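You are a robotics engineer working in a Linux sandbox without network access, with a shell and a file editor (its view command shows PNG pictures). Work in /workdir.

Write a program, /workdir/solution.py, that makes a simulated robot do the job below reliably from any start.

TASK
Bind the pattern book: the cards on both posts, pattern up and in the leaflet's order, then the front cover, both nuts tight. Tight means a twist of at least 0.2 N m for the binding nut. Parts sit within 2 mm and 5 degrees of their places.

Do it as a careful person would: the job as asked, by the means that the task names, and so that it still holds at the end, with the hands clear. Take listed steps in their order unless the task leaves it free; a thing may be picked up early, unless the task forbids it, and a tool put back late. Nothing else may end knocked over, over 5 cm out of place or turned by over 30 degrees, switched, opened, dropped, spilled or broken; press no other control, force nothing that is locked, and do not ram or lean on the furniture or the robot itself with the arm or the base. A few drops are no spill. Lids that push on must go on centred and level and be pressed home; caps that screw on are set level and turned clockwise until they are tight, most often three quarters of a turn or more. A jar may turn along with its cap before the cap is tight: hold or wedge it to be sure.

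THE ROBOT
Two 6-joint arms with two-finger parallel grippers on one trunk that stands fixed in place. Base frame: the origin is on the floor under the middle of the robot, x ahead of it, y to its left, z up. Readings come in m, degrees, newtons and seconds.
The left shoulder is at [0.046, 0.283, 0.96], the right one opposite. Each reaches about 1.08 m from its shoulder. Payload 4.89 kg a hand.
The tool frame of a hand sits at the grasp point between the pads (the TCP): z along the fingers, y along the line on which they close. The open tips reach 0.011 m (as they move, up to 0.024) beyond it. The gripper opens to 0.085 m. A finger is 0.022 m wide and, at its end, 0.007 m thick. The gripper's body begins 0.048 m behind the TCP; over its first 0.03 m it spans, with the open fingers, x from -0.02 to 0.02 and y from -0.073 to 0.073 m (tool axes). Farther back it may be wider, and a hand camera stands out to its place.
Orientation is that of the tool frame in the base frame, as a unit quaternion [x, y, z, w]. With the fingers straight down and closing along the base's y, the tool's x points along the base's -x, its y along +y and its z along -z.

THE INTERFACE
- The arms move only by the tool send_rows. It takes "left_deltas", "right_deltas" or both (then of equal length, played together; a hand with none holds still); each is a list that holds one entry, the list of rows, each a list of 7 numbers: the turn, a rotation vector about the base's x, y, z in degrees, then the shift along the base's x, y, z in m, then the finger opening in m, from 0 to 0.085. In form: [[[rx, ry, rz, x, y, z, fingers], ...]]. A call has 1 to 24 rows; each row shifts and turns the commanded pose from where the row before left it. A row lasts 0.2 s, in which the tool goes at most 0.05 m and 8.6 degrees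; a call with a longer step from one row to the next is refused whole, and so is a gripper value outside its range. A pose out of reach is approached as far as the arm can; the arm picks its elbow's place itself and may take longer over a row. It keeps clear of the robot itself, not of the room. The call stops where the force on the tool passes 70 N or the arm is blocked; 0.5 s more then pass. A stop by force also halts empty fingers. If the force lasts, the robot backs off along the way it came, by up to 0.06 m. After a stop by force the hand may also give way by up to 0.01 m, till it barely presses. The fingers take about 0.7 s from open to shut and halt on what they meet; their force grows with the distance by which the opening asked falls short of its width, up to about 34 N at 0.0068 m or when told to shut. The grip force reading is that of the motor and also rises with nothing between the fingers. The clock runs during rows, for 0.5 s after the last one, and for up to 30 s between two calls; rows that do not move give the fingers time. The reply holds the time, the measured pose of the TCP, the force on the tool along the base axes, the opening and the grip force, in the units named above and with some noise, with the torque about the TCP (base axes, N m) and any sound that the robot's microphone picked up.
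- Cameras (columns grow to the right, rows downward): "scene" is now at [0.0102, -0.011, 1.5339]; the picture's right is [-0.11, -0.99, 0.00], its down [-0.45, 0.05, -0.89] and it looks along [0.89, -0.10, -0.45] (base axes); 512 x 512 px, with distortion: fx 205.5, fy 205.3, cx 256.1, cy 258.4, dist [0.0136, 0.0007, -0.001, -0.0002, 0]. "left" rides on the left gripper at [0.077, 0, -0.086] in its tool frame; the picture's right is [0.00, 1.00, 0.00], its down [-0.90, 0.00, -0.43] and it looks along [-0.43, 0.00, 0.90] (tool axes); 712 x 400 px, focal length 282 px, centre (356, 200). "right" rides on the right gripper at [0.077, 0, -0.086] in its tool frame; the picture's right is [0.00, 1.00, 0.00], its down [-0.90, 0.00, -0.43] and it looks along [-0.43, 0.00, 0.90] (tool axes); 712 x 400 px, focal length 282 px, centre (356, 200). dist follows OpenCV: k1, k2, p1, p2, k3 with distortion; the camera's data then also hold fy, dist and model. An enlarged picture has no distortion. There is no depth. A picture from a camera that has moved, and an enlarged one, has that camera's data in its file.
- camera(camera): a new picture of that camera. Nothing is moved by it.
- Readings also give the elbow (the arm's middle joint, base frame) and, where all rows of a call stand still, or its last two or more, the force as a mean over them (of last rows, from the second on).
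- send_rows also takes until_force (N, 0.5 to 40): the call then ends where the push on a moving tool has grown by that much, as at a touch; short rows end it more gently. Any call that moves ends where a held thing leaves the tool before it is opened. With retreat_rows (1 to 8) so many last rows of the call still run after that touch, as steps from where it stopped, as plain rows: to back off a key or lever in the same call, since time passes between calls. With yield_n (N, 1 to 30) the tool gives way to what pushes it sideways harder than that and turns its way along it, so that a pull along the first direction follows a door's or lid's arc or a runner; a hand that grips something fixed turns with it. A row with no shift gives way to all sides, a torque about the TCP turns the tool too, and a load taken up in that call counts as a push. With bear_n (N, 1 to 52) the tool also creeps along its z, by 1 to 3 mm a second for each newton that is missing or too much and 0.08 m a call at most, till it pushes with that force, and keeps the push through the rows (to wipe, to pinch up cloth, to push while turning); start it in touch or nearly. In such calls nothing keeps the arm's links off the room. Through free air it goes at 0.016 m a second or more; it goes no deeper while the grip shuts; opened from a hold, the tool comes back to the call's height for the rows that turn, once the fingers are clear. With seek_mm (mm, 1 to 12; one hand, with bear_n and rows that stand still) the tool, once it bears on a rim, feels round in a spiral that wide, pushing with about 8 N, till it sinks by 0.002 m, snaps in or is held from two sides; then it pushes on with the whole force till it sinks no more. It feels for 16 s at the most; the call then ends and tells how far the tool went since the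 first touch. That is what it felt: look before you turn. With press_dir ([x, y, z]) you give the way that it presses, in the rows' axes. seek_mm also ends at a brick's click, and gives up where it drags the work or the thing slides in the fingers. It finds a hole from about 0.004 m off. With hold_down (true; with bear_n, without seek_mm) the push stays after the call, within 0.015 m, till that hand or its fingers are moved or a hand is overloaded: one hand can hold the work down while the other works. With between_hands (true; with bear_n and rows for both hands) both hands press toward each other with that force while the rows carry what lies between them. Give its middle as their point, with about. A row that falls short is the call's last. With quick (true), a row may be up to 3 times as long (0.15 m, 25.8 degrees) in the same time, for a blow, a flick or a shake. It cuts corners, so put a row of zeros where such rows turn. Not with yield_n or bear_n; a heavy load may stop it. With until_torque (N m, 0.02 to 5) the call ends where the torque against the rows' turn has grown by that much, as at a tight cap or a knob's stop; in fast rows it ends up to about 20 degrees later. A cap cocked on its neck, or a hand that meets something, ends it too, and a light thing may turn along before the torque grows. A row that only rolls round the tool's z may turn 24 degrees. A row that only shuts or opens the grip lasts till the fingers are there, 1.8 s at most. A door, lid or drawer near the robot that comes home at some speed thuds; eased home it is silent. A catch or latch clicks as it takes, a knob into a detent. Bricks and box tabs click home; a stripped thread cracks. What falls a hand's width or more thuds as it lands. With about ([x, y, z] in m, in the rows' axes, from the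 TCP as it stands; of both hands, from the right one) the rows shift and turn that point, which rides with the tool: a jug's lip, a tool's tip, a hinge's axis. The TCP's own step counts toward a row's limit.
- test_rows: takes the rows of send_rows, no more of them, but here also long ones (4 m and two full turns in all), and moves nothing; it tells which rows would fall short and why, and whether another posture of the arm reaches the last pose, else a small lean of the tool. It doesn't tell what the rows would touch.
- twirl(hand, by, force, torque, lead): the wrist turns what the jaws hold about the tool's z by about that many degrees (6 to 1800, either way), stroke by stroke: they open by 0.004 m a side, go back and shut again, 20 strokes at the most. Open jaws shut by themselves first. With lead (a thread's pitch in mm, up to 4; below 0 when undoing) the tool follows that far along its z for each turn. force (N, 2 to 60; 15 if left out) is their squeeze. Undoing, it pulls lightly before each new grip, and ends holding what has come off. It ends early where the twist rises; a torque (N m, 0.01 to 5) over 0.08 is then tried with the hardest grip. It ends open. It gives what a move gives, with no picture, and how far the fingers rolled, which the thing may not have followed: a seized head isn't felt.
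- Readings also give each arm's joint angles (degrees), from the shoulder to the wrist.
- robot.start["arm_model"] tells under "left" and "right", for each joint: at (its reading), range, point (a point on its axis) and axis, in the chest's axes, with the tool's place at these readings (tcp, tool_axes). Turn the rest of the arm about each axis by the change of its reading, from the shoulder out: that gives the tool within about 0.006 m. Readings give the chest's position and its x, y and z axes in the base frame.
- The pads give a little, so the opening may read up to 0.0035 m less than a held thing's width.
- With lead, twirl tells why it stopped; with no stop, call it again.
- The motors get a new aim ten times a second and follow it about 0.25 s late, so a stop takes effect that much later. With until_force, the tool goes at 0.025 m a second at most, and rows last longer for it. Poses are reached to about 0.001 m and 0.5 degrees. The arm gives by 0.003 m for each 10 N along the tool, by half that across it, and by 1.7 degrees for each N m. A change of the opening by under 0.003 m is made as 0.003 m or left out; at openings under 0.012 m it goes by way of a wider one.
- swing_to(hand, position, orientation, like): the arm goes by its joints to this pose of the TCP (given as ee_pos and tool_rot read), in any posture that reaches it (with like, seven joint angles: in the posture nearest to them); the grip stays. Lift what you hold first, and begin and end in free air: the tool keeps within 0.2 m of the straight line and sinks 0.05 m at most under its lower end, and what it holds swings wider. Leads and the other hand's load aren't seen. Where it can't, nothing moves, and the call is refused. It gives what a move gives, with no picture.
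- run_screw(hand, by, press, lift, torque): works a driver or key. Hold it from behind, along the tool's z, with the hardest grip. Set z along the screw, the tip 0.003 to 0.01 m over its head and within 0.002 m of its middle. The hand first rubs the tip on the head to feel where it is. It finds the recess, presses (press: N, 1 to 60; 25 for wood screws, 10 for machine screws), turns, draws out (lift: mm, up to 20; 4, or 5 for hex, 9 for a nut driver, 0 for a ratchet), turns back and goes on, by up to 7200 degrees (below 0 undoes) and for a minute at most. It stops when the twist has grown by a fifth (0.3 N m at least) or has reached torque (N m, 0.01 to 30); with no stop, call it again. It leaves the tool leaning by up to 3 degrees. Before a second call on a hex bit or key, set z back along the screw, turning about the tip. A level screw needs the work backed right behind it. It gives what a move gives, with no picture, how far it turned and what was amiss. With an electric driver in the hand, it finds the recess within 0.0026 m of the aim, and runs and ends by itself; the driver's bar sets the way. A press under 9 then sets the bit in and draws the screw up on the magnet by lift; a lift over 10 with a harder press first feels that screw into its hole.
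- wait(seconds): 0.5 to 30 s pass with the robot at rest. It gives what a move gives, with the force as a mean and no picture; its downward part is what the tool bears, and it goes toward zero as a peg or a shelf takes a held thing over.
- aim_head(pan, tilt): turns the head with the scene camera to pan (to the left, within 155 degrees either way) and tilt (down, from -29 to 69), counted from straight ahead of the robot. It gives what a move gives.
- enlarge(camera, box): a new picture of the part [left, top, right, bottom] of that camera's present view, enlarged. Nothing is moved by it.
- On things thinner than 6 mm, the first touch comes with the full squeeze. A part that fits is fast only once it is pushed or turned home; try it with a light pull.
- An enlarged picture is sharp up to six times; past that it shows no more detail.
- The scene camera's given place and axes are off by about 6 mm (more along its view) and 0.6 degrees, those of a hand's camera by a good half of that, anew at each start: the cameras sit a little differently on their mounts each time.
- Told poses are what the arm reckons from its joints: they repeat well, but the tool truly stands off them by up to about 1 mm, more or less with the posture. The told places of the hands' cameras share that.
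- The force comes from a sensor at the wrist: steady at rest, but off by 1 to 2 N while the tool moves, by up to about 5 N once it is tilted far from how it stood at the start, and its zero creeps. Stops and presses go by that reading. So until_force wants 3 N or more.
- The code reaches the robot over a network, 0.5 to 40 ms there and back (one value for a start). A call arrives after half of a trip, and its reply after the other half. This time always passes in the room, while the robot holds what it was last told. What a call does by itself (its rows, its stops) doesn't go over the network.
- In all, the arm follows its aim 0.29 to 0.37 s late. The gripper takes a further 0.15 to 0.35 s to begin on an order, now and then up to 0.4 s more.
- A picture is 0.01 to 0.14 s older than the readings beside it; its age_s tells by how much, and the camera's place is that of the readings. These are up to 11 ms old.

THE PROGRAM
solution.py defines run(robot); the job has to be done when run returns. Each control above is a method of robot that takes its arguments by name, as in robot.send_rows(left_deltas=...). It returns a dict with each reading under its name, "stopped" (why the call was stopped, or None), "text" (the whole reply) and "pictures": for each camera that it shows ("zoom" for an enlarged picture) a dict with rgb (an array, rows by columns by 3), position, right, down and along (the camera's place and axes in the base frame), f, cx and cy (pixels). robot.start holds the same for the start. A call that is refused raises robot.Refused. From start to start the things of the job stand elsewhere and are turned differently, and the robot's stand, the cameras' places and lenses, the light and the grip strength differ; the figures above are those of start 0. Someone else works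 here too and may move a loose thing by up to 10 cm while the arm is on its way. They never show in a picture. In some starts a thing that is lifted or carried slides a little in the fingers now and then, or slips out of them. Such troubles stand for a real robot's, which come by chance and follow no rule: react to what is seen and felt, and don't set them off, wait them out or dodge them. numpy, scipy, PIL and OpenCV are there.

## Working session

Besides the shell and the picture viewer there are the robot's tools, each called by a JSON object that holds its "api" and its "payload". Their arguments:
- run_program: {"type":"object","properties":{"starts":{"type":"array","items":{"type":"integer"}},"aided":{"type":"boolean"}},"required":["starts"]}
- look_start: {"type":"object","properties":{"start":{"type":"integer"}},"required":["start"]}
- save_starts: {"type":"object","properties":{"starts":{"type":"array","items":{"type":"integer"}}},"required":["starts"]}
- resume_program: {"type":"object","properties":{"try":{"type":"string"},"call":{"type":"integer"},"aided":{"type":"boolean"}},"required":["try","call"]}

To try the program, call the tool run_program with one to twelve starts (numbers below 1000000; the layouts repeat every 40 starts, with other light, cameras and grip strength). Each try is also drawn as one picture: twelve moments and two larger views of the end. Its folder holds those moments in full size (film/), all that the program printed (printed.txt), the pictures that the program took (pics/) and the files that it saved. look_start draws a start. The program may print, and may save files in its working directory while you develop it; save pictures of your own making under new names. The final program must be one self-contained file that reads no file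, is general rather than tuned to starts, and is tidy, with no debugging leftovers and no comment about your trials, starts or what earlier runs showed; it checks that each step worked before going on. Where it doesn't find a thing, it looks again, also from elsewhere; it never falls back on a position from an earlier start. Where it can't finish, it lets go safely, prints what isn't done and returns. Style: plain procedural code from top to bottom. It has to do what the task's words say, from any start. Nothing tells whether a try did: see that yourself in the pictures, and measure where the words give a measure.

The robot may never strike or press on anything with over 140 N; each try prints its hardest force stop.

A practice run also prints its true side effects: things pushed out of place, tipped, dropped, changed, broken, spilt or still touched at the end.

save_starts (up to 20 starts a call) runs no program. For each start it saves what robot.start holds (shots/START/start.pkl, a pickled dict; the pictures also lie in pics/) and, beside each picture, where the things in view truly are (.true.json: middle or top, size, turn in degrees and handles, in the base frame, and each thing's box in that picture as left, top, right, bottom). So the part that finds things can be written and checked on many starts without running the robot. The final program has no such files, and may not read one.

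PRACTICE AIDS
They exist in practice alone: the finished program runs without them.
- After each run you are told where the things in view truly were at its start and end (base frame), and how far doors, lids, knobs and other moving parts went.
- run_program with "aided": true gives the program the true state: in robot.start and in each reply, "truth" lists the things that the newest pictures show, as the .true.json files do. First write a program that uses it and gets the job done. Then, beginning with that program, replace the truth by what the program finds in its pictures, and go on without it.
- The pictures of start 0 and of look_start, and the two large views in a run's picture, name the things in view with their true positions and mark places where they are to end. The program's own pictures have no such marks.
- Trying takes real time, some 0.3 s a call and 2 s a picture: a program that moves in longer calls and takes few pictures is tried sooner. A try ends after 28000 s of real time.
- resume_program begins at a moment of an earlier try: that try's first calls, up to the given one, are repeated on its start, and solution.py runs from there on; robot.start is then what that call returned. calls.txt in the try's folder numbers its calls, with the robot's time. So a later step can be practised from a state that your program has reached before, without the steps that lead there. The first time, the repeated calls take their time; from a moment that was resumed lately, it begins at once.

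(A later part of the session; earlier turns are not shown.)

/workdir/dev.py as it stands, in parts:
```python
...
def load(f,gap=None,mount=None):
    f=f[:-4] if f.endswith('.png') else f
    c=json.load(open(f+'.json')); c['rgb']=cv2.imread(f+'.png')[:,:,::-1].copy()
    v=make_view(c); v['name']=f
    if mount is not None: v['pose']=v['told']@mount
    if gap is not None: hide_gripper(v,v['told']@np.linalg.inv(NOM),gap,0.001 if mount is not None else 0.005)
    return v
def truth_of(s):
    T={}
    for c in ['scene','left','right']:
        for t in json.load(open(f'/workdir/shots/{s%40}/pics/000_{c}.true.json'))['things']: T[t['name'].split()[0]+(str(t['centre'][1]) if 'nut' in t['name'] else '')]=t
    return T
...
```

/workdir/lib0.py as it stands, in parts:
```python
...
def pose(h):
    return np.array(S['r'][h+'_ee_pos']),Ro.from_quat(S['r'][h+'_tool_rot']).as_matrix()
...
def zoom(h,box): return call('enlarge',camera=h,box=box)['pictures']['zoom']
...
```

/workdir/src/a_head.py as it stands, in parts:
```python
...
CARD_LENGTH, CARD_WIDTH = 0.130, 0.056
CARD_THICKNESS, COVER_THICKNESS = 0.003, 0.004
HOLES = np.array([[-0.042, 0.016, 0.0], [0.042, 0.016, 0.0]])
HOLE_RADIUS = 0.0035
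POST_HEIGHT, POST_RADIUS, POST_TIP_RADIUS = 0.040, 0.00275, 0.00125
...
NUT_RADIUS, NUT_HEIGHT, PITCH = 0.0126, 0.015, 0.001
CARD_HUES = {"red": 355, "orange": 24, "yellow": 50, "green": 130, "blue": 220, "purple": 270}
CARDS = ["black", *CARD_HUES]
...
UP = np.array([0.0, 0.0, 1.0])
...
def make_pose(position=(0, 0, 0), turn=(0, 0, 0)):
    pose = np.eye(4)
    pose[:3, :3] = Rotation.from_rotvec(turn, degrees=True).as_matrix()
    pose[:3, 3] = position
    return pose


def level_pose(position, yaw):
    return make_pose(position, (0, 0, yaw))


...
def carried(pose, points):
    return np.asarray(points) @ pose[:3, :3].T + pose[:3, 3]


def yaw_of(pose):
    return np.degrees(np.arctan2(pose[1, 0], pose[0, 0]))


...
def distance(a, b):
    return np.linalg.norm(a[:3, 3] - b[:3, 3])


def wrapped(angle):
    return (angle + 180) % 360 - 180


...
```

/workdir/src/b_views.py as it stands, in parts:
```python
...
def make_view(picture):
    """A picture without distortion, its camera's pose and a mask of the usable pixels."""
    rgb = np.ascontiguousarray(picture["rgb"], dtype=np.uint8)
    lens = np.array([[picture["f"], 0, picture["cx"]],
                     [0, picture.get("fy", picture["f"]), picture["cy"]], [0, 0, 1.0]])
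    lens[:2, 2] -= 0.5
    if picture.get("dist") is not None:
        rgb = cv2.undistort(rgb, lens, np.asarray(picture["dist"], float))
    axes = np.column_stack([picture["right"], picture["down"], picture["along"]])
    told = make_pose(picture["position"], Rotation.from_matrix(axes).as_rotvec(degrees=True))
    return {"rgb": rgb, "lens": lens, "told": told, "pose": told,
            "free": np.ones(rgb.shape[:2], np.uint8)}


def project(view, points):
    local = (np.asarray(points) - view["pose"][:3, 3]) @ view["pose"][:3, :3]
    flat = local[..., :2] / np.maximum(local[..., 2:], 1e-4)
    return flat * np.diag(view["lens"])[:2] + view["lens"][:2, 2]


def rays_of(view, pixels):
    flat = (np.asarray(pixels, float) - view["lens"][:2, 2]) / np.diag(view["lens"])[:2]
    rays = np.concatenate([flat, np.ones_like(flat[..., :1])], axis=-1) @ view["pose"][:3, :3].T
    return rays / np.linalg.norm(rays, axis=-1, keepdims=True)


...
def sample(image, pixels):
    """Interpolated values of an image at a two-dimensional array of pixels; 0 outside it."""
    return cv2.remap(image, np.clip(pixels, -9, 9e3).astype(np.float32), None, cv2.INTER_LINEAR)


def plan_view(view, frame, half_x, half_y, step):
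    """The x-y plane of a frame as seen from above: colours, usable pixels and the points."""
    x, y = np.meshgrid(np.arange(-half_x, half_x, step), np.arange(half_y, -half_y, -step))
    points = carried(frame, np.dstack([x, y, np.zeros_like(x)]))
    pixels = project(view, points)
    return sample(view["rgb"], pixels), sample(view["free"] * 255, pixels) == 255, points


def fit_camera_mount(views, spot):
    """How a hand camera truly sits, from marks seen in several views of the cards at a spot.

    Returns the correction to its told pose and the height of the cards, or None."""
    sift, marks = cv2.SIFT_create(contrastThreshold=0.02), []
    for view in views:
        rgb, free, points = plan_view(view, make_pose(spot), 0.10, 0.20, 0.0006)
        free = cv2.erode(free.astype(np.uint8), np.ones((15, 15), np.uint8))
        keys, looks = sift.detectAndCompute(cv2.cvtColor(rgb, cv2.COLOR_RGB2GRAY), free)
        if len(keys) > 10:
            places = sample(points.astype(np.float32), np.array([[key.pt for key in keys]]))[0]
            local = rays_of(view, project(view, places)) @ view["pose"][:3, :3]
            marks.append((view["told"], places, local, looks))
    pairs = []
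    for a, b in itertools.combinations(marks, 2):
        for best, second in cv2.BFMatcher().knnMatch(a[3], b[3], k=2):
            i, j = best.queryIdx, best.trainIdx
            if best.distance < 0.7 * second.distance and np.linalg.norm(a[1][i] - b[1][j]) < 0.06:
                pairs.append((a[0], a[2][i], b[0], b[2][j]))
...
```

View /workdir/pics/m.png

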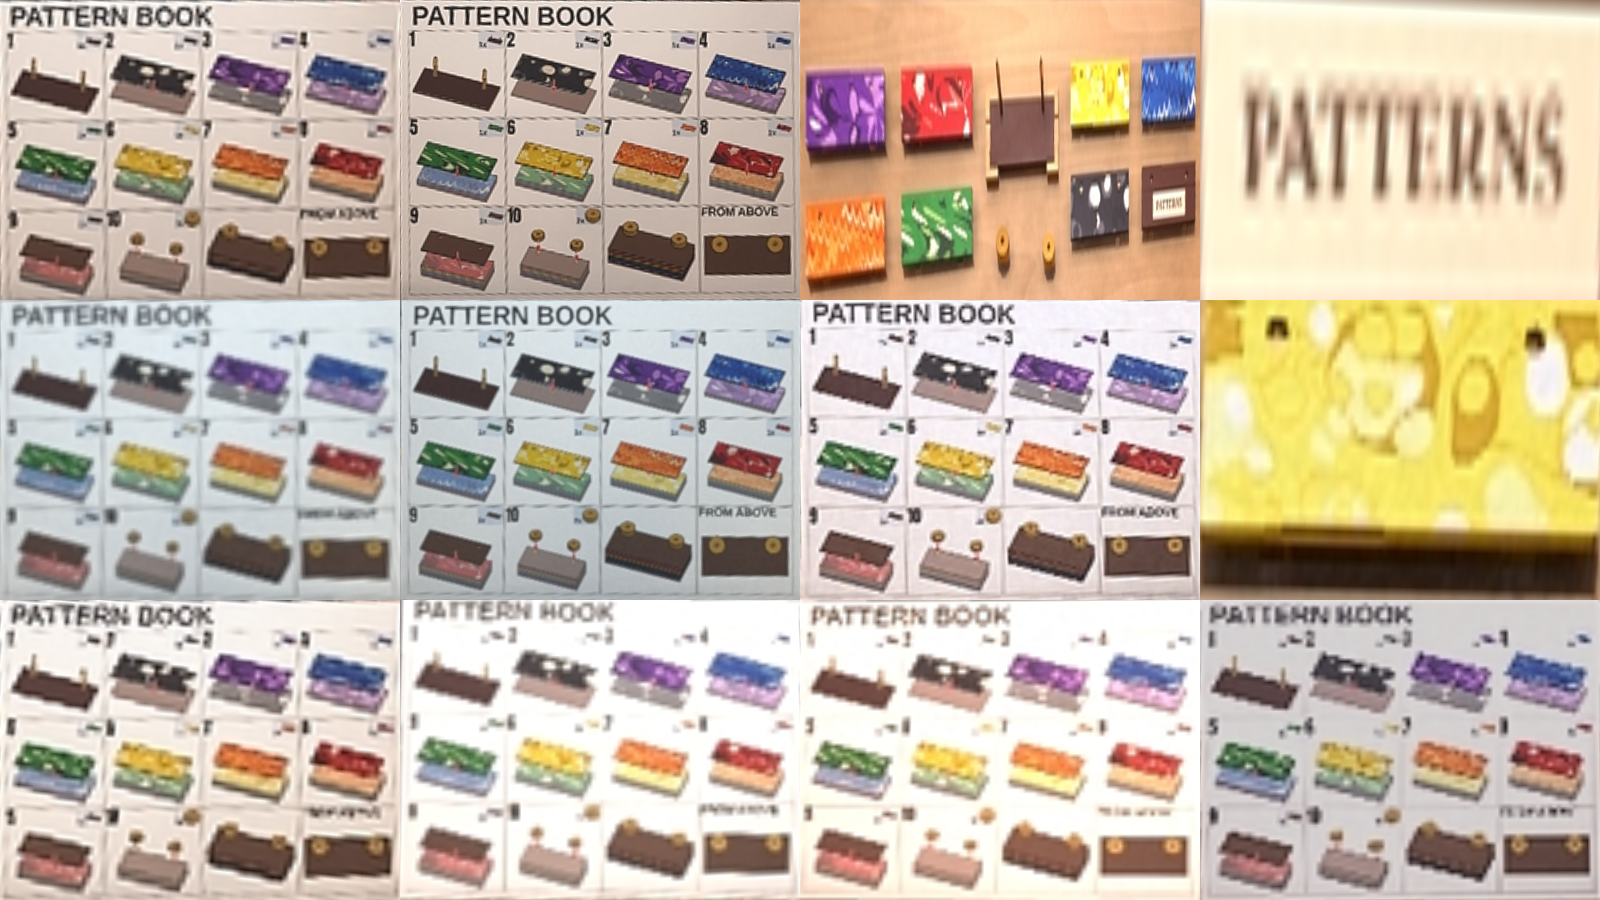

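```bash
cd /workdir && python3 - <<'E'
s=open('src/b_views.py').read()
a=s.index('def plan_view'); b=s.index('def fit_camera_mount')
s=s[:a]+'''def plan_view(view, frame, half_x, half_y, step):
    """The x-y plane of a frame as seen from above: colours, usable pixels, pixels' frame."""
    grid = frame @ make_pose((-half_x, half_y, 0)) @ np.diag([step, -step, 1, 1])
    warp = view["lens"] @ (np.linalg.inv(view["pose"]) @ grid)[:3, [0, 1, 3]]
    size = round(2 * half_x / step) + 1, round(2 * half_y / step) + 1
    flags = cv2.INTER_LINEAR | cv2.WARP_INVERSE_MAP
    rgb = cv2.warpPerspective(view["rgb"], warp, size, flags=flags)
    free = cv2.warpPerspective(view["free"] * 255, warp, size, flags=flags) == 255
    return rgb, free.astype(np.uint8), grid


'''+s[b:]
s=s.replace('''rgb, free, points = plan_view(view, make_pose(spot)''','''rgb, free, grid = plan_view(view, make_pose(spot)''')
s=s.replace('''cv2.erode(free.astype(np.uint8), np''','''cv2.erode(free, np''')
s=s.replace('''places = sample(points.astype(np.float32), np.array([[key.pt for key in keys]]))[0]''','''places = carried(grid, [(*key.pt, 0) for key in keys])''')
s=s.replace('''"free": np.ones(rgb.shape[:2], np.uint8)}''','''"edges": {},
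            "free": np.ones(rgb.shape[:2], np.uint8)}''').replace('"pose": told,\n            "edges"','"pose": told, "edges"')
open('src/b_views.py','w').write(s)
E
cat > src/c_fit.py <<'E'


# ---------------------------------------------------------------- fitting shapes to edges
# A wire is an array of rows: a point on an edge of a part, the edge's direction, a weight.

def line_wire(start, end, weight=1.0, spacing=0.002):
    way = np.subtract(end, start)
    count = max(2, int(np.linalg.norm(way) / spacing))
    points = start + np.outer((np.arange(count) + 0.5) / count, way)
    return np.c_[points, np.tile([*way / np.linalg.norm(way), weight], (count, 1))]


def arc_wire(centre, radius, count, weight=1.0, middle=0.0, span=360):
    angles = np.radians(middle + span * ((np.arange(count) + 0.5) / count - 0.5))
    outward = np.c_[np.cos(angles), np.sin(angles), np.zeros(count)]
    return np.c_[centre + radius * outward, np.cross(UP, outward), np.full(count, weight)]


def eye_in(pose, view):
    return carried(np.linalg.inv(pose), view["pose"][:3, 3])


def outline_wire(eye, thickness):
    corners = np.array([[1, 1, 0], [-1, 1, 0], [-1, -1, 0], [1, -1, 0]]) * [
        CARD_LENGTH / 2, CARD_WIDTH / 2, 0]
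    wires = []
    for start, end in zip(corners, np.roll(corners, -1, axis=0)):
        wires.append(line_wire(start, end))
        middle = (start + end) / 2
        if (eye - middle) @ middle > 0:
            wires.append(line_wire(start - thickness * UP, end - thickness * UP, 0.4))
    return np.vstack(wires)


def holes_wire():
    return np.vstack([arc_wire(hole, HOLE_RADIUS, 24) for hole in HOLES])


def posts_wire(eye, covered):
    """The posts in the back cover's frame, above the height up to which they are covered."""
    wires = []
    for foot in HOLES:
        toward = (eye - foot) * [1, 1, 0]
        across = np.cross(UP, toward) / np.linalg.norm(toward)
        tip, shoulder = foot + POST_HEIGHT * UP, foot + (POST_HEIGHT - POST_TIP_HEIGHT) * UP
        for side in (across, -across):
            wires.append(line_wire(foot + covered * UP + side * POST_RADIUS,
                                   shoulder + side * POST_RADIUS, spacing=0.001))
            wires.append(line_wire(shoulder + side * POST_RADIUS, tip + side * POST_TIP_RADIUS,
                                   spacing=0.0005))
        wires.append(arc_wire(tip, POST_TIP_RADIUS, 16))
    return np.vstack(wires)


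def nut_wire(eye):
    toward = np.degrees(np.arctan2(eye[1], eye[0]))
    return np.vstack([arc_wire(0, NUT_RADIUS, 48), arc_wire(0, HOLE_RADIUS, 24),
                      arc_wire(-NUT_HEIGHT * UP, NUT_RADIUS, 20, 0.5, toward, 140)])


def edge_field(view, blur):
    """The products xx, xy and yy of the colours' gradients, evened out for shade."""
    if blur not in view["edges"]:
        rgb = view["rgb"].astype(np.float32)
        light = cv2.blur(rgb.max(axis=2), (25, 25))[..., None] + 30
        smooth = cv2.GaussianBlur(rgb, (0, 0), blur)
        gx = cv2.Sobel(smooth, -1, 1, 0, scale=blur / 3) / light
        gy = cv2.Sobel(smooth, -1, 0, 1, scale=blur / 3) / light
        view["edges"][blur] = np.dstack([(gx * gx).sum(2), (gx * gy).sum(2), (gy * gy).sum(2)])
    return view["edges"][blur]


def edge_strengths(view, poses, wire, blur):
    """The contrast across each point of a wire at each pose, and the weights of those in view."""
    points = wire[:, :3] @ poses[:, :3, :3].transpose(0, 2, 1) + poses[:, None, :3, 3]
    pixels = project(view, points)
    along = project(view, carried(poses[0], wire[:, :3] + 1e-4 * wire[:, 3:6])) - pixels[0]
    x, y = (along / np.linalg.norm(along, axis=1, keepdims=True)).T
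    xx, xy, yy = sample(edge_field(view, blur), pixels).transpose(2, 0, 1)
    across = np.sqrt(np.abs(xx * y * y - 2 * xy * x * y + yy * x * x))
    lengthwise = np.sqrt(np.abs(xx * x * x + 2 * xy * x * y + yy * y * y))
    return np.maximum(across - lengthwise, 0), wire[:, 6] * sample(view["free"], pixels[:1])[0]


def edge_support(view, pose, wire):
    """The share of a wire that lies on edges, of what is in view (a quarter at least)."""
    strengths, weights = edge_strengths(view, pose[None], wire, 1)
    return np.minimum(strengths[0] / 0.12, 1) @ weights / max(weights.sum(), wire[:, 6].sum() / 4)


def fit_wire(view, pose, wire, shift, turn=(0, 0, 0), rounds=14):
    """Moves a pose till its wire lies on the picture's edges, by a narrowing random search.

    Shift and turn tell, along the pose's own axes, about how far off it may be."""
    random = np.random.default_rng(0)
    doubt = np.r_[shift, turn] + 1e-9
    mean, spread = np.zeros(6), np.eye(6)

    def poses_at(changes):
        moves = np.tile(np.eye(4), (len(changes), 1, 1))
        moves[:, :3, :3] = Rotation.from_rotvec(changes[:, 3:] * doubt[3:], True).as_matrix()
        moves[:, :3, 3] = changes[:, :3] * doubt[:3]
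        return pose @ moves

    for done in range(rounds):
        changes = random.multivariate_normal(mean, spread, 300 if done else 1200)
        changes[0] = mean
        poses = poses_at(changes)
        scatter = project(view, poses[:, :3, 3]).std(axis=0).max()
        blur = 1 if scatter < 3 else 2 if scatter < 8 else 4
        strengths, weights = edge_strengths(view, poses, wire, blur)
        scores = np.sqrt(strengths + 0.01) @ weights / max(weights.sum(), 1)
        best = changes[np.argsort(0.001 * (changes ** 2).sum(axis=1) - scores)[:25]]
        spread = 0.2 * spread + 0.8 * np.cov(best.T)
        mean = best.mean(axis=0)
    return poses_at(mean[None])[0]


def card_outlines(view, spot, radius, step, turn_step=4):
    """Level card-sized rectangles round a spot, as (contrast, pose), the clearest first."""
    length, width = round(CARD_LENGTH / step / 2), round(CARD_WIDTH / step / 2)
    strip, found = max(1, round(0.002 / step)), []
    for yaw in range(-90, 90, turn_step):
        rgb, free, grid = plan_view(view, level_pose(spot, yaw), radius, radius, step)
        tone = cv2.blur(np.log(rgb + np.float32(40)), (3, 3))
        contrast = cv2.erode(free, np.ones((2 * width + 3, 2 * length + 3), np.uint8),
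                             borderValue=0).astype(np.float32)
        for axis, half, span in ((0, width, (2 * length - 1, 1)), (1, length, (1, 2 * width - 1))):
            steps = cv2.blur(np.roll(tone, strip, axis) - np.roll(tone, -strip, axis), span)
            side = np.sqrt(cv2.transform(steps * steps, np.ones((1, 3))))
            contrast *= np.roll(side, half, axis) * np.roll(side, -half, axis)
        peaks = (contrast == cv2.dilate(contrast, np.ones((width, width)))) & (contrast > 0.2 ** 4)
        for row, column in np.argwhere(peaks):
            found.append((contrast[row, column] ** 0.25, carried(grid, (column, row, 0)), yaw))
    kept = []
    for contrast, place, yaw in sorted(found, key=lambda entry: -entry[0])[:400]:
        if all(np.linalg.norm(place - pose[:3, 3]) > 0.035 for _, pose in kept):
            kept.append((contrast, level_pose(place, yaw)))
    return kept[:14]
E
sed -i 's/^POST_HEIGHT, POST_RADIUS, POST_TIP_RADIUS = .*/POST_HEIGHT, POST_RADIUS = 0.040, 0.00275\nPOST_TIP_HEIGHT, POST_TIP_RADIUS = 0.003, 0.00125/' src/a_head.py
cat >> dev.py <<'E'
def draw(im,view,pose,wire,col=(0,255,0)):
    for u in project(view,carried(pose,wire[:,:3])):
        if 0<=u[0]<im.shape[1]-1 and 0<=u[1]<im.shape[0]-1: im[int(round(u[1])),int(round(u[0]))]=col
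    return im
def nearest(T,p):
    k=min(T,key=lambda k:np.linalg.norm(np.array(T[k]['centre'][:2])-p[:2])); return k,((p[:2]-T[k]['centre'][:2])*1000).round(1)
E
cat > t4.py <<'E'
from dev import *
print(list(truth_of(0)))
for s in (0,16,21,19,12,35):
    T=truth_of(s)
    v=load(glob.glob(f'runs/011_start{s}/pics/*zoom.png')[0])
    t=time.time(); out=[]
    for z in np.arange(0.6,0.95,0.04):
        L=card_outlines(v,(0.8,0,z),0.7,0.005,10)
        out.append(round(sum(c for c,p in L[:8]),1))
    print(s,out,round(time.time()-t,1))
    L=card_outlines(v,(0.8,0,0.764),0.7,0.004,6)
    print('  ',[(round(float(c),2),nearest(T,p[:3,3])[0][:3],int(np.linalg.norm(nearest(T,p[:3,3])[1]))) for c,p in L])
E
python3 t4.py; nproc
```

```text
['black', 'purple', 'blue', 'green', 'yellow', 'orange', 'red', 'front', 'binding0.02', 'binding-0.06']
0 [np.float32(3.8), np.float32(3.7), np.float32(3.9), np.float32(4.1), np.float32(4.2), np.float32(4.3), np.float32(4.4), np.float32(4.2), np.float32(4.0)] 1.9
   [(0.66, 'fro', 13), (0.61, 'red', 571), (0.5, 'bin', 101), (0.49, 'red', 391), (0.49, 'red', 7), (0.49, 'blu', 13), (0.46, 'bla', 17), (0.45, 'yel', 404), (0.43, 'pur', 11), (0.43, 'bla', 45), (0.43, 'bla', 614), (0.41, 'gre', 7), (0.4, 'bin', 490), (0.4, 'yel', 262)]
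16 [np.float32(3.7), np.float32(3.7), np.float32(3.7), np.float32(3.9), np.float32(3.9), np.float32(3.8), np.float32(3.9), np.float32(3.8), np.float32(3.7)] 1.7
   [(0.63, 'fro', 21), (0.49, 'yel', 255), (0.44, 'red', 667), (0.44, 'yel', 204), (0.44, 'blu', 21), (0.43, 'pur', 622), (0.43, 'bac', 23), (0.42, 'bin', 404), (0.41, 'bla', 21), (0.41, 'gre', 21), (0.41, 'bin', 431), (0.38, 'fro', 491), (0.38, 'pur', 25), (0.37, 'red', 280)]
21 [np.float32(3.7), np.float32(3.5), np.float32(3.6), np.float32(3.6), np.float32(3.8), np.float32(3.7), np.float32(3.7), np.float32(3.7), np.float32(3.6)] 1.8
   [(0.59, 'fro', 16), (0.49, 'red', 630), (0.44, 'yel', 201), (0.42, 'yel', 146), (0.42, 'bin', 499), (0.41, 'kit', 12), (0.4, 'bin', 467), (0.39, 'bin', 648), (0.38, 'blu', 21), (0.36, 'gre', 17), (0.36, 'fro', 546), (0.35, 'bin', 603), (0.35, 'bla', 20), (0.35, 'bla', 575)]
19 [np.float32(3.7), np.float32(3.6), np.float32(3.8), np.float32(3.8), np.float32(4.0), np.float32(3.9), np.float32(4.0), np.float32(3.9), np.float32(3.7)] 1.8
   [(0.6, 'fro', 3), (0.51, 'yel', 131), (0.47, 'red', 571), (0.47, 'bin', 116), (0.47, 'blu', 7), (0.46, 'bla', 7), (0.44, 'gre', 12), (0.44, 'yel', 189), (0.44, 'red', 618), (0.44, 'red', 8), (0.41, 'pur', 11), (0.4, 'yel', 379), (0.39, 'bin', 23), (0.38, 'red', 390)]
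12 [np.float32(4.0), np.float32(3.9), np.float32(3.9), np.float32(4.2), np.float32(4.1), np.float32(4.0), np.float32(4.0), np.float32(3.9), np.float32(3.7)] 1.7
   [(0.62, 'fro', 4), (0.61, 'yel', 194), (0.55, 'red', 577), (0.44, 'kit', 7), (0.43, 'blu', 4), (0.43, 'yel', 145), (0.41, 'bla', 3), (0.41, 'gre', 11), (0.39, 'red', 605), (0.39, 'red', 7), (0.38, 'pur', 15), (0.38, 'bla', 425), (0.37, 'bin', 457), (0.37, 'yel', 230)]
35 [np.float32(3.6), np.float32(3.9), np.float32(3.9), np.float32(3.8), np.float32(4.1), np.float32(4.0), np.float32(4.0), np.float32(3.8), np.float32(3.6)] 1.6
   [(0.65, 'red', 537), (0.54, 'fro', 10), (0.46, 'bac', 12), (0.43, 'red', 636), (0.43, 'yel', 289), (0.43, 'blu', 10), (0.41, 'red', 370), (0.4, 'yel', 432), (0.39, 'yel', 259), (0.37, 'pur', 13), (0.37, 'red', 11), (0.37, 'yel', 608), (0.36, 'bin', 411), (0.35, 'gre', 11)]
2
```

```bash
cd /workdir && cat > src/d_find.py <<'E'


# ---------------------------------------------------------------- finding the things

def bright_quads(view):
    """Corners of bright four-sided patches, clockwise from the top left one."""
    smooth = cv2.GaussianBlur(view["rgb"], (0, 0), 0.7)
    for channel, level in itertools.product((1, 2), range(50, 250, 8)):
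        bright = (smooth[..., channel] > level).astype(np.uint8)
        for outline in cv2.findContours(bright, cv2.RETR_LIST, cv2.CHAIN_APPROX_SIMPLE)[0]:
            area = cv2.contourArea(outline)
            if area > 0.003 * bright.size:
                hull = cv2.convexHull(outline)
                corners = cv2.approxPolyDP(hull, 0.02 * cv2.arcLength(hull, True), True)[:, 0]
                if len(corners) == 4 and 0.85 < area / cv2.contourArea(corners) < 1.1:
                    first = np.argmin(corners.sum(axis=1))
                    yield np.roll(corners, -first, axis=0).astype(np.float32)


def find_board(view):
    """The pose of the kit's board, x along it, or None."""
    eye, found = view["pose"][:3, 3], []
    for corners in bright_quads(view):
        rays = rays_of(view, corners)
        if rays[:, 2].max() < -0.2:
            below = rays / -rays[:, 2:]
            sides = np.linalg.norm(np.roll(below, -1, axis=0) - below, axis=1)
            drop = BOARD_LENGTH / sides[::2].mean()
            misfit = np.abs(sides * drop - [BOARD_LENGTH, BOARD_WIDTH] * 2).max()
            along = below[1] + below[2] - below[0] - below[3]
            if misfit < 0.03 and 0.4 < eye[2] - drop < 1.1:
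                found.append([*(eye + drop * below.mean(axis=0)), np.arctan2(along[1], along[0])])
    if not found:
        return None
    *middle, yaw = np.median(found, axis=0)
    return level_pose(middle, np.degrees(yaw))


def colour_misfits(rgb):
    """How badly a colour, as a share of white, suits each of the pattern cards."""
    hue, saturation, value = cv2.cvtColor(np.float32([[rgb]]), cv2.COLOR_RGB2HSV)[0, 0]
    pale = max(0, 0.35 - saturation) * 8 + max(0, 0.25 - value) * 8
    black = max(0, saturation - 0.3) * 8 + max(0, value - 0.4) * 8
    return [black] + [abs(wrapped(hue - wanted)) / 20 + pale for wanted in CARD_HUES.values()]


def read_leaflet(view):
    """The cards' order, from the card that each of the steps 2 to 8 shows on top, or None."""
    readings = []
    for corners in bright_quads(view):
        flat = np.float32([[0, 0], [400, 0], [400, 300], [0, 300]])
        sheet = cv2.warpPerspective(view["rgb"], cv2.getPerspectiveTransform(corners, flat),
                                    (400, 300))
        white = np.percentile(sheet, 70, axis=(0, 1)) + 1
        misfits = []
        for step in range(1, 1 + len(CARDS)):
            x, y = 55 + 97 * (step % 4), 68 + 87 * (step // 4)
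            card = np.median(sheet[y - 6:y + 6, x - 25:x + 25], axis=(0, 1))
            misfits.append(colour_misfits(card / white))
        steps, cards = linear_sum_assignment(misfits)
        readings.append((np.array(misfits)[steps, cards].max(), [CARDS[i] for i in cards]))
    misfit, order = min(readings, default=(np.inf, None))
    note("leaflet", round(misfit, 2), sorted(round(float(m), 1) for m, o in readings if o != order)[:2])
    return order if misfit < 1 else None
E
sed -i 's/^RAIL_HEIGHT = .*/BOARD_LENGTH, BOARD_WIDTH, RAIL_HEIGHT = 0.82, 0.30, 0.008/' src/a_head.py
sed -i 's/\[BOARD_LENGTH, BOARD_WIDTH\] \* 2/np.tile([BOARD_LENGTH, BOARD_WIDTH], 2)/' src/d_find.py
cat > t4.py <<'E'
from dev import *
N=[]
def note(*a): N[:]=a
import dev; dev.note=note
fs=[(int(re.search(r'start(\d+)',f)[1]),f) for f in sorted(glob.glob('runs/011_start*/pics/*zoom.png'))]+[(s,f'shots/{s}/pics/000_scene.png') for s in range(40)]
for s,f in fs:
    T=truth_of(s); c=np.array(T['black']['centre'])+[0.05,0.165,0]; c[2]=0.753
    v=load(f); t=time.time(); b=find_board(v); o=read_leaflet(v)
    print(s,None if b is None else (((b[:3,3]-c)*1000).round(0),round(yaw_of(b),1)),o and ''.join(x[:2] for x in o),N[1:],round(time.time()-t,1))
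E
python3 t4.py | sed 's/np.float[0-9]*//g; s/array//'
```

```text
0 (([ 17.,  11., -10.]), (-89.6)) blpublgryeorre [(0.94), [5.1, 5.2]] 0.2
12 (([  9.,   0., -13.]), (-88.9)) None [(1.35), [5.0, 5.0]] 0.3
16 (([21.,  0.,  4.]), (-89.9)) None [(2.01), [4.7, 4.7]] 0.2
19 (([ 11.,  -1., -14.]), (-89.2)) blpublgryeorre [(0.87), [4.8, 4.8]] 0.2
21 (([ -2., -11., -10.]), (-90.7)) None [(1.1), [3.9, 3.9]] 0.2
35 (([ 6., 10., -4.]), (-88.9)) blpublgryeorre [(0.95), [4.0, 4.0]] 0.2
0 (([ 31.,   4., -21.]), (-89.9)) blpublgryeorre [(0.89), [3.7, 3.7]] 0.1
1 (([ 15.,  -1., -12.]), (-90.5)) blpublgryeorre [(0.85), [4.1, 4.2]] 0.1
2 (([19., -3., -7.]), (-90.3)) blpublgryeorre [(0.43), [3.1, 4.1]] 0.1
3 None None [(1.14), [3.8, 4.8]] 0.2
4 None blpublgryeorre [(0.86), [5.5, 5.7]] 0.1
5 None None [(1.07), [6.2, 7.2]] 0.2
6 (([ 25.,  -3., -22.]), (-90.3)) blpublgryeorre [(0.73), [4.9, 5.2]] 0.1
7 (([ 6.,  5., -3.]), (-90.9)) blpublgryeorre [(0.84), [4.2, 4.7]] 0.1
8 (([ 17., -10.,  -7.]), (-89.4)) None [(1.29), [3.2, 3.4]] 0.1
9 None None [(1.85), [4.2, 4.7]] 0.2
10 (([13.,  3., -5.]), (-89.9)) blpublgryeorre [(0.82), [4.0, 4.1]] 0.2
11 (([ 11., -10.,   7.]), (-90.2)) blpublgryeorre [(0.87), [3.6, 3.8]] 0.2
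12 (([ 16.,   9., -21.]), (-89.3)) None [(1.3), [4.7, 4.7]] 0.2
13 (([  0., -25., -22.]), (-90.6)) blpublgryeorre [(0.6), [3.6, 3.9]] 0.1
14 None None [(1.72), [5.0, 5.2]] 0.1
15 (([ 39.,  15., -15.]), (-90.1)) blpublgryeorre [(0.97), [3.7, 4.3]] 0.1
16 (([29.,  6., -5.]), (-90.4)) None [(1.91), [4.6, 4.7]] 0.2
17 None blpublgryeorre [(0.61), [5.4, 5.5]] 0.2
18 (([ 19., -11.,  -8.]), (-90.8)) None [(1.15), [3.6, 4.0]] 0.2
19 (([ 28.,  14., -32.]), (-89.2)) blpublgryeorre [(0.61), [4.7, 4.8]] 0.1
20 (([ 11.,   2., -17.]), (-89.7)) None [(4.84), [5.4, 5.6]] 0.1
21 (([ 24., -20., -29.]), (-90.6)) None [(1.52), [4.5, 5.0]] 0.1
22 (([ 10.,   8., -12.]), (-90.1)) None [(2.6), [3.6, 4.3]] 0.1
23 None None [(3.81), [4.1, 4.5]] 0.1
24 (([  8.,  14., -12.]), (-89.9)) blpublgryeorre [(0.99), [3.8, 3.8]] 0.1
25 (([ 14.,   9., -10.]), (-90.5)) blpublgryeorre [(0.75), [3.7, 4.8]] 0.2
26 None blpublgryeorre [(0.42), [4.7, 4.9]] 0.2
27 (([ 14.,  -4., -10.]), (-89.0)) blpublgryeorre [(0.86), [3.1, 3.8]] 0.2
28 None None [(1.09), [5.0, 5.5]] 0.1
29 None None [(1.8), [4.0, 4.2]] 0.2
30 None blpublgryeorre [(0.93), [5.6, 6.2]] 0.1
31 None None [(5.53), [5.6, 5.6]] 0.1
32 (([ 4., 10., -7.]), (-90.1)) blpublgryeorre [(0.84), [3.3, 4.4]] 0.1
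33 None None [(1.04), [5.5, 5.6]] 0.1
34 (([10.,  8., -7.]), (-89.9)) None [(1.84), [4.6, 4.7]] 0.1
35 None blpublgryeorre [(0.46), [5.7, 6.0]] 0.1
36 (([  3., -11.,  -7.]), (-89.7)) None [(3.12), [5.0, 6.0]] 0.1
37 None blpublgryeorre [(0.36), [5.3, 6.1]] 0.1
38 None None [(1.44), [5.8, 6.1]] 0.1
39 (([ 13.,  -3., -20.]), (-89.8)) blpublgryeorre [(0.76), [3.9, 3.9]] 0.1
```

```bash
cd /workdir && cat > t5.py <<'E'
from dev import *
import dev; dev.note=lambda *a:0
O=['black','purple','blue','green','yellow','orange','red']
D={n:[] for n in O}
for f in sorted(glob.glob('runs/011_start*/pics/*zoom.png'))+[f'shots/{s}/pics/000_scene.png' for s in range(40) if s not in (20,22,23,31,36)]:
    v=load(f); best=None
    for corners in bright_quads(v):
        sheet = cv2.warpPerspective(v["rgb"], cv2.getPerspectiveTransform(corners, np.float32([[0, 0], [400, 0], [400, 300], [0, 300]])),(400, 300))
        white = np.percentile(sheet, 70, axis=(0, 1)) + 1
        C=[np.median(sheet[68+87*(k//4)-6:68+87*(k//4)+6,55+97*(k%4)-25:55+97*(k%4)+25],axis=(0,1))/white for k in range(1,8)]
        m=sum(colour_misfits(c)[CARDS.index(n)] for c,n in zip(C,O))
        if best is None or m<best[0]: best=(m,C)
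    for c,n in zip(best[1],O): D[n].append(cv2.cvtColor(np.float32([[c]]), cv2.COLOR_RGB2HSV)[0,0])
def rep(D):
  for n,a in D.items():
    a=np.array(a); 
    if n in('red','front','back'): a[:,0]=wrapped(a[:,0])
    print(n,len(a),*[np.percentile(a[:,i],[0,5,50,95,100]).round(2 if i else 0) for i in range(a.shape[1])])
rep(D)
# real cards
for norm in (0,1):
  D={n:[] for n in O+['front','back','kit']}
  for f in glob.glob('runs/011_start*/pics/0[0-3]*.png')+glob.glob('runs/008_start*/pics/0[0-3]*.png')+glob.glob('shots/*/pics/000_[lr]*.png'):
    if 'scene' in f: continue
    s=int(re.search(r'(?:start|shots/)(\d+)',f)[1]); T=truth_of(s); v=load(f,None if 'zoom' in f else 0.085)
    b=np.array(T['black']['centre'])+[0.05,0.165,0]
    T['back']={'centre':b+[0.02,0,0]}
    for n in O+['front','back']:
        p=level_pose([*T[n]['centre'][:2],0.764],-90)
        if 'zoom' in f:
            L=card_outlines(v,p[:3,3],0.1,0.003,90); L=[q for c,q in L if distance(q,p)<0.03]
            if not L: continue
            p=L[0]
        rgb,free,_=plan_view(v,p,0.085,0.048,0.001)
        if free[24:-24,24:-24].mean()<0.99: continue
        inner=rgb[24:-24,24:-24].reshape(-1,3); ring=free.copy(); ring[12:-12,12:-12]=0
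        mid=np.median(rgb[38:-38,60:-60],axis=(0,1))
        w=np.percentile(rgb[ring>0],60,axis=0)/np.array([0.8,0.65,0.48]) if norm else 255
        c=np.median(inner,axis=0)
        D[n].append([*cv2.cvtColor(np.float32([[c/w]]), cv2.COLOR_RGB2HSV)[0,0],mid.sum()/c.sum()])
        if not norm: D['kit'].append([*cv2.cvtColor(np.float32([[np.percentile(rgb[ring>0],60,axis=0)/255]]), cv2.COLOR_RGB2HSV)[0,0]])
  print(); rep({k:a for k,a in D.items() if a})
E
python3 t5.py
```

```text
black 41 [  0.   3. 283. 356. 358.] [0.01 0.01 0.03 0.13 0.2 ] [0.36 0.38 0.44 0.54 0.59]
purple 41 [266. 269. 272. 287. 293.] [0.34 0.35 0.4  0.45 0.45] [0.52 0.53 0.57 0.64 0.66]
blue 41 [223. 224. 225. 230. 231.] [0.41 0.42 0.51 0.58 0.59] [0.56 0.57 0.62 0.7  0.71]
green 41 [ 89. 100. 119. 130. 134.] [0.19 0.24 0.3  0.34 0.36] [0.44 0.49 0.54 0.6  0.65]
yellow 41 [44. 46. 48. 49. 50.] [0.36 0.49 0.54 0.6  0.61] [0.84 0.84 0.89 0.97 0.98]
orange 41 [20. 20. 23. 24. 24.] [0.43 0.53 0.6  0.63 0.65] [0.79 0.81 0.85 0.96 0.96]
red 41 [-2. -1.  1.  4.  5.] [0.32 0.37 0.54 0.6  0.61] [0.54 0.55 0.62 0.76 0.8 ]

black 82 [  5. 223. 255. 336. 353.] [0.05 0.07 0.11 0.18 0.2 ] [0.19 0.22 0.3  0.39 0.51] [0.63 0.8  1.05 1.9  2.5 ]
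purple 41 [264. 265. 273. 284. 287.] [0.5  0.53 0.59 0.63 0.65] [0.46 0.48 0.65 0.76 0.88] [0.93 0.95 0.98 0.99 1.01]
blue 64 [220. 220. 222. 224. 228.] [0.54 0.58 0.64 0.73 0.74] [0.53 0.61 0.75 0.91 0.97] [0.89 0.9  0.95 0.97 0.99]
green 120 [101. 110. 127. 139. 142.] [0.26 0.34 0.44 0.54 0.59] [0.32 0.38 0.58 0.81 0.98] [0.67 0.87 1.03 1.13 1.19]
yellow 52 [44. 47. 53. 59. 60.] [0.42 0.5  0.67 0.76 0.85] [0.84 0.86 0.96 1.   1.  ] [0.95 0.99 1.02 1.05 1.05]
orange 56 [19. 20. 24. 29. 32.] [0.58 0.6  0.76 0.86 0.88] [0.48 0.56 0.87 0.99 0.99] [0.97 0.98 1.05 1.07 1.09]
red 96 [-6. -6. -3.  1.  2.] [0.47 0.56 0.66 0.76 0.78] [0.66 0.71 0.83 0.98 0.99] [0.91 0.99 1.   1.04 1.07]
front 75 [-16.  -5.   6.  12.  30.] [0.2  0.21 0.32 0.47 0.58] [0.2  0.25 0.45 0.65 0.72] [0.92 0.96 1.69 2.67 2.73]
back 68 [-14.  -5.   4.  12.  13.] [0.18 0.22 0.3  0.44 0.46] [0.33 0.34 0.41 0.59 0.64] [0.98 0.99 1.   1.   1.01]
kit 654 [24. 27. 30. 37. 58.] [0.07 0.24 0.34 0.46 0.53] [0.48 0.6  0.75 0.99 1.  ]

black 82 [  1.  19. 313. 357. 360.] [0.02 0.03 0.06 0.12 0.19] [0.24 0.25 0.29 0.35 0.38] [0.63 0.8  1.05 1.9  2.5 ]
purple 41 [271. 272. 275. 283. 284.] [0.45 0.5  0.58 0.62 0.64] [0.62 0.63 0.69 0.75 0.77] [0.93 0.95 0.98 0.99 1.01]
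blue 64 [217. 219. 220. 222. 225.] [0.5  0.55 0.62 0.71 0.72] [0.68 0.69 0.72 0.82 0.86] [0.89 0.9  0.95 0.97 0.99]
green 120 [ 87. 102. 117. 124. 127.] [0.33 0.39 0.43 0.54 0.58] [0.36 0.41 0.61 0.64 0.65] [0.67 0.87 1.03 1.13 1.19]
yellow 52 [47. 47. 49. 59. 64.] [0.47 0.56 0.7  0.78 0.82] [0.8  0.84 1.03 1.11 1.15] [0.95 0.99 1.02 1.05 1.05]
orange 56 [20. 21. 25. 32. 38.] [0.57 0.59 0.76 0.84 0.86] [0.68 0.71 1.02 1.11 1.12] [0.97 0.98 1.05 1.07 1.09]
red 96 [-1. -1.  0.  2.  4.] [0.6  0.61 0.68 0.76 0.78] [0.76 0.77 0.86 0.88 0.96] [0.91 0.99 1.   1.04 1.07]
front 75 [ 8.  9. 12. 15. 31.] [0.29 0.29 0.39 0.48 0.49] [0.32 0.35 0.48 0.55 0.81] [0.92 0.96 1.69 2.67 2.73]
back 68 [ 7.  8. 11. 12. 14.] [0.33 0.34 0.36 0.41 0.43] [0.41 0.42 0.44 0.48 0.53] [0.98 0.99 1.   1.   1.01]
```

```bash
cd /workdir && python3 - <<'E'
s=open('src/a_head.py').read()
a=s.index('CARD_HUES'); b=s.index('SIDE =')
s=s[:a]+'''CARDS = ["black", "red", "orange", "yellow", "green", "blue", "purple"]
COVER, BACK = "front cover", "back cover"

# Hue, saturation and value of each thing in a light that gives the board its plain colour.
BOARD_RGB = np.array([0.8, 0.65, 0.48])
COLOURS = {"black": (0, 0.03, 0.3), "red": (0, 0.68, 0.85), "orange": (25, 0.76, 1.0),
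           "yellow": (50, 0.7, 1.0), "green": (117, 0.45, 0.6), "blue": (220, 0.62, 0.72),
           "purple": (275, 0.58, 0.69), COVER: (12, 0.37, 0.45), "board": (32, 0.4, 0.8)}

'''+s[b:]
open('src/a_head.py','w').write(s)
s=open('src/d_find.py').read()
a=s.index('def colour_misfits'); b=s.index('def read_leaflet')
s=s[:a]+'''def colour_misfits(rgb, names, paleness=1.0):
    hue, saturation, value = cv2.cvtColor(np.float32([[rgb]]), cv2.COLOR_RGB2HSV)[0, 0]
    hues, saturations, values = np.array([COLOURS[name] for name in names]).T
    tint = paleness * saturation * np.exp(1j * np.radians(hue - hues)) - saturations
    return np.hypot(np.abs(tint) / 0.12, np.log((value + 1e-3) / values) / 0.35)


'''+s[b:]
s=s.replace("colour_misfits(card / white)","colour_misfits(card / white, CARDS, paleness=1.3)").replace("misfit < 1 else","misfit < 3 else")
s+='''

def name_of(view, pose):
    """Which card lies at a pose, by its colour beside that of the board, or None."""
    rgb, free, _ = plan_view(view, pose, 0.085, 0.048, 0.002)
    face, around = np.zeros_like(free), free.copy()
    face[12:-12, 12:-12], around[6:-6, 6:-6] = free[12:-12, 12:-12], 0
    if face.sum() < 400 or around.sum() < 200:
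        return None
    light = (np.percentile(rgb[around > 0], 60, axis=0) + 1) / BOARD_RGB
    misfits = colour_misfits(np.median(rgb[face > 0], axis=0) / light, COLOURS)
    name = list(COLOURS)[np.argmin(misfits)]
    note("   name", name, np.sort(misfits)[:2].round(1))
    if name == COVER:
        dark, label = np.percentile(rgb[face > 0].sum(axis=1), [40, 90])
        name = COVER if label > 1.35 * dark else BACK
    return name if misfits.min() < 2.3 and name != "board" else None


def fit_card(view, pose, shift, turn, thickness=CARD_THICKNESS):
    """A card's pose near a guess, and how well its outline and its holes show there."""
    outline = outline_wire(eye_in(pose, view), thickness)
    pose = fit_wire(view, pose, outline, shift, turn, rounds=7)
    pose = fit_wire(view, pose, np.vstack([outline, holes_wire()]), np.minimum(shift, 0.001),
                    np.minimum(turn, 1), rounds=9)
    return pose, edge_support(view, pose, outline), edge_support(view, pose, holes_wire())


def find_cards(view, spot, radius, step):
    """The cards that lie round a spot, by name, with their holes away from the robot."""
    cards = {}
    for _, pose in card_outlines(view, spot, radius, step):
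        pose = level_pose(pose[:3, 3], (yaw_of(pose) % 180) - 180)
        outline = outline_wire(eye_in(pose, view), CARD_THICKNESS)
        pose = fit_wire(view, pose, outline, (step, step, 0), (0, 0, 2), rounds=5)
        name, support = name_of(view, pose), edge_support(view, pose, outline)
        note("   cand", name, pose[:3, 3].round(3), round(float(_), 2), support.round(2))
        if name and name not in cards and support > 0.5:
            cards[name] = pose
    return cards
'''
open('src/d_find.py','w').write(s)
E
cat > t4.py <<'E'
from dev import *
N=[]
def note(*a): N.append(a)
import dev; dev.note=note
fs=[(int(re.search(r'start(\d+)',f)[1]),f) for f in sorted(glob.glob('runs/011_start*/pics/*zoom.png'))]+[(s,f'shots/{s}/pics/000_scene.png') for s in range(40)]
out=[]
for s,f in fs:
    N.clear(); o=read_leaflet(load(f)); out.append((s,o==['black','purple','blue','green','yellow','orange','red'],round(float(N[0][1]),1),N[0][2][:1]))
print(out)
for f in sorted(glob.glob('runs/011_start*/pics/*zoom.png')+glob.glob('runs/008_start*/pics/*zoom.png')):
    s=int(re.search(r'start(\d+)',f)[1]); T=truth_of(s); v=load(f); b=find_board(v); N.clear()
    if b is None: print(f,'no board'); continue
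    t=time.time(); C=find_cards(v,b[:3,3]+0.011*UP,0.48,0.003)
    print(s,round(v['lens'][0,0]),round(time.time()-t,1),len(C),[(n[:3],nearest(T,p[:3,3])[0][:3],int(np.linalg.norm(nearest(T,p[:3,3])[1]))) for n,p in C.items() if n[:3]!=nearest(T,p[:3,3])[0][:3] or 0])
    print('      ',' '.join(f"{(a[1] or '-')[:3]}:{a[3]}:{a[4]:.2f}" for a in N if 'cand' in a[0]))
E
python3 t4.py | sed 's/np.float[0-9]*//g; s/array//'
```

```text
[(0, True, 1.1, [5.1]), (12, True, 1.3, [4.5]), (16, True, 2.3, [4.8]), (19, True, 1.0, [4.7]), (21, True, 1.4, [4.9]), (35, True, 1.3, [4.7]), (0, True, 1.4, [4.4]), (1, True, 1.3, [4.8]), (2, True, 1.2, [4.6]), (3, True, 1.2, [4.6]), (4, True, 1.1, [5.6]), (5, True, 1.1, [6.0]), (6, True, 1.1, [5.4]), (7, True, 1.4, [5.0]), (8, True, 1.2, [4.7]), (9, True, 1.7, [4.9]), (10, True, 0.9, [4.8]), (11, True, 0.9, [4.8]), (12, True, 1.6, [4.8]), (13, True, 1.1, [4.9]), (14, True, 1.7, [4.9]), (15, True, 1.2, [4.9]), (16, True, 2.5, [4.9]), (17, True, 1.3, [4.6]), (18, True, 1.2, [4.9]), (19, True, 1.3, [4.4]), (20, False, 5.1, [5.5]), (21, True, 2.0, [5.1]), (22, True, 2.9, [3.9]), (23, False, 3.9, [5.4]), (24, True, 1.1, [5.1]), (25, True, 1.3, [4.8]), (26, True, 1.1, [5.3]), (27, True, 1.4, [4.2]), (28, True, 1.5, [5.0]), (29, True, 1.6, [4.7]), (30, True, 1.2, [4.8]), (31, False, 5.0, [5.2]), (32, True, 1.1, [4.7]), (33, True, 1.2, [5.0]), (34, True, 1.9, [4.8]), (35, True, 1.1, [5.5]), (36, False, 4.8, [4.9]), (37, True, 1.3, [5.6]), (38, True, 1.5, [4.7]), (39, True, 1.2, [4.8])]
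0 413 1.8 7 [('bac', 'bin', 113)]
       fro:0.66:0.94 bac:0.56:0.89 red:0.49:0.89 gre:0.48:0.93 blu:0.48:0.95 bla:0.48:0.89 -:0.46:0.68 pur:0.43:0.93 -:0.41:0.70 -:0.4:0.56 -:0.4:0.75 red:0.35:0.73 -:0.34:0.40 -:0.33:0.50
runs/008_start0/pics/006_zoom.png no board
16 485 1.8 8 [('ora', 'yel', 418)]
       fro:0.63:0.96 bac:0.57:0.91 blu:0.47:0.94 red:0.45:0.93 pur:0.45:0.96 gre:0.43:0.91 bla:0.42:0.92 -:0.39:0.77 red:0.37:0.65 ora:0.36:0.69 red:0.36:0.71 -:0.35:0.58 fro:0.35:0.71 -:0.34:0.67
runs/008_start16/pics/006_zoom.png no board
21 377 1.6 7 []
       fro:0.6:0.90 bac:0.43:0.91 -:0.39:0.77 gre:0.38:0.90 red:0.36:0.90 blu:0.36:0.94 pur:0.36:0.93 -:0.33:0.65 bla:0.32:0.85 fro:0.32:0.69 -:0.31:0.71 -:0.3:0.66 fro:0.3:0.76 red:0.29:0.71
runs/008_start21/pics/007_zoom.png no board
3 447 1.1 7 [('bac', 'kit', 22)]
       fro:0.73:0.96 bac:0.59:0.90 blu:0.51:0.94 red:0.51:0.94 bla:0.51:0.92 gre:0.49:0.94 pur:0.47:0.94 -:0.42:0.60 -:0.41:0.67 -:0.37:0.71 -:0.36:0.50 -:0.35:0.78 bla:0.35:0.65 -:0.35:0.74
runs/008_start3/pics/006_zoom.png no board
0 304 1.2 7 [('bac', 'bin', 107)]
       fro:0.68:0.91 bac:0.57:0.88 red:0.5:0.89 bla:0.48:0.85 gre:0.43:0.87 -:0.42:0.70 blu:0.42:0.93 pur:0.42:0.92 -:0.38:0.65 red:0.36:0.70 -:0.35:0.79 -:0.35:0.39 -:0.34:0.46 -:0.32:0.70
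12 304 1.3 7 []
       fro:0.64:0.94 bac:0.43:0.87 fro:0.41:0.76 gre:0.4:0.90 red:0.39:0.86 bla:0.39:0.84 -:0.38:0.81 blu:0.38:0.93 pur:0.36:0.93 fro:0.32:0.74 -:0.31:0.68 fro:0.31:0.65 -:0.29:0.72 -:0.28:0.48
16 304 1.1 7 []
       fro:0.64:0.92 bac:0.46:0.85 gre:0.4:0.88 red:0.39:0.83 blu:0.39:0.94 -:0.39:0.78 pur:0.38:0.92 bla:0.36:0.82 -:0.34:0.65 fro:0.32:0.75 -:0.31:0.69 -:0.29:0.73 -:0.29:0.40 red:0.28:0.59
19 304 1.3 7 [('bac', 'bin', 121)]
       fro:0.61:0.92 bac:0.53:0.85 red:0.49:0.90 -:0.48:0.79 gre:0.44:0.91 bla:0.43:0.84 blu:0.41:0.93 pur:0.4:0.93 -:0.35:0.51 fro:0.35:0.70 -:0.33:0.64 -:0.32:0.67 red:0.32:0.68 -:0.32:0.39
21 304 1.3 7 []
       fro:0.57:0.87 bac:0.39:0.90 -:0.35:0.78 red:0.33:0.86 gre:0.32:0.89 blu:0.32:0.93 bla:0.31:0.83 fro:0.3:0.75 pur:0.29:0.93 fro:0.29:0.75 -:0.28:0.83 -:0.27:0.68 -:0.27:0.72 -:0.26:0.44
35 304 1.4 7 []
       fro:0.6:0.89 bac:0.42:0.89 red:0.37:0.89 blu:0.37:0.93 pur:0.35:0.93 gre:0.34:0.83 -:0.32:0.65 -:0.31:0.67 fro:0.31:0.70 -:0.3:0.55 bla:0.3:0.85 red:0.29:0.71 -:0.29:0.69 -:0.29:0.41
```

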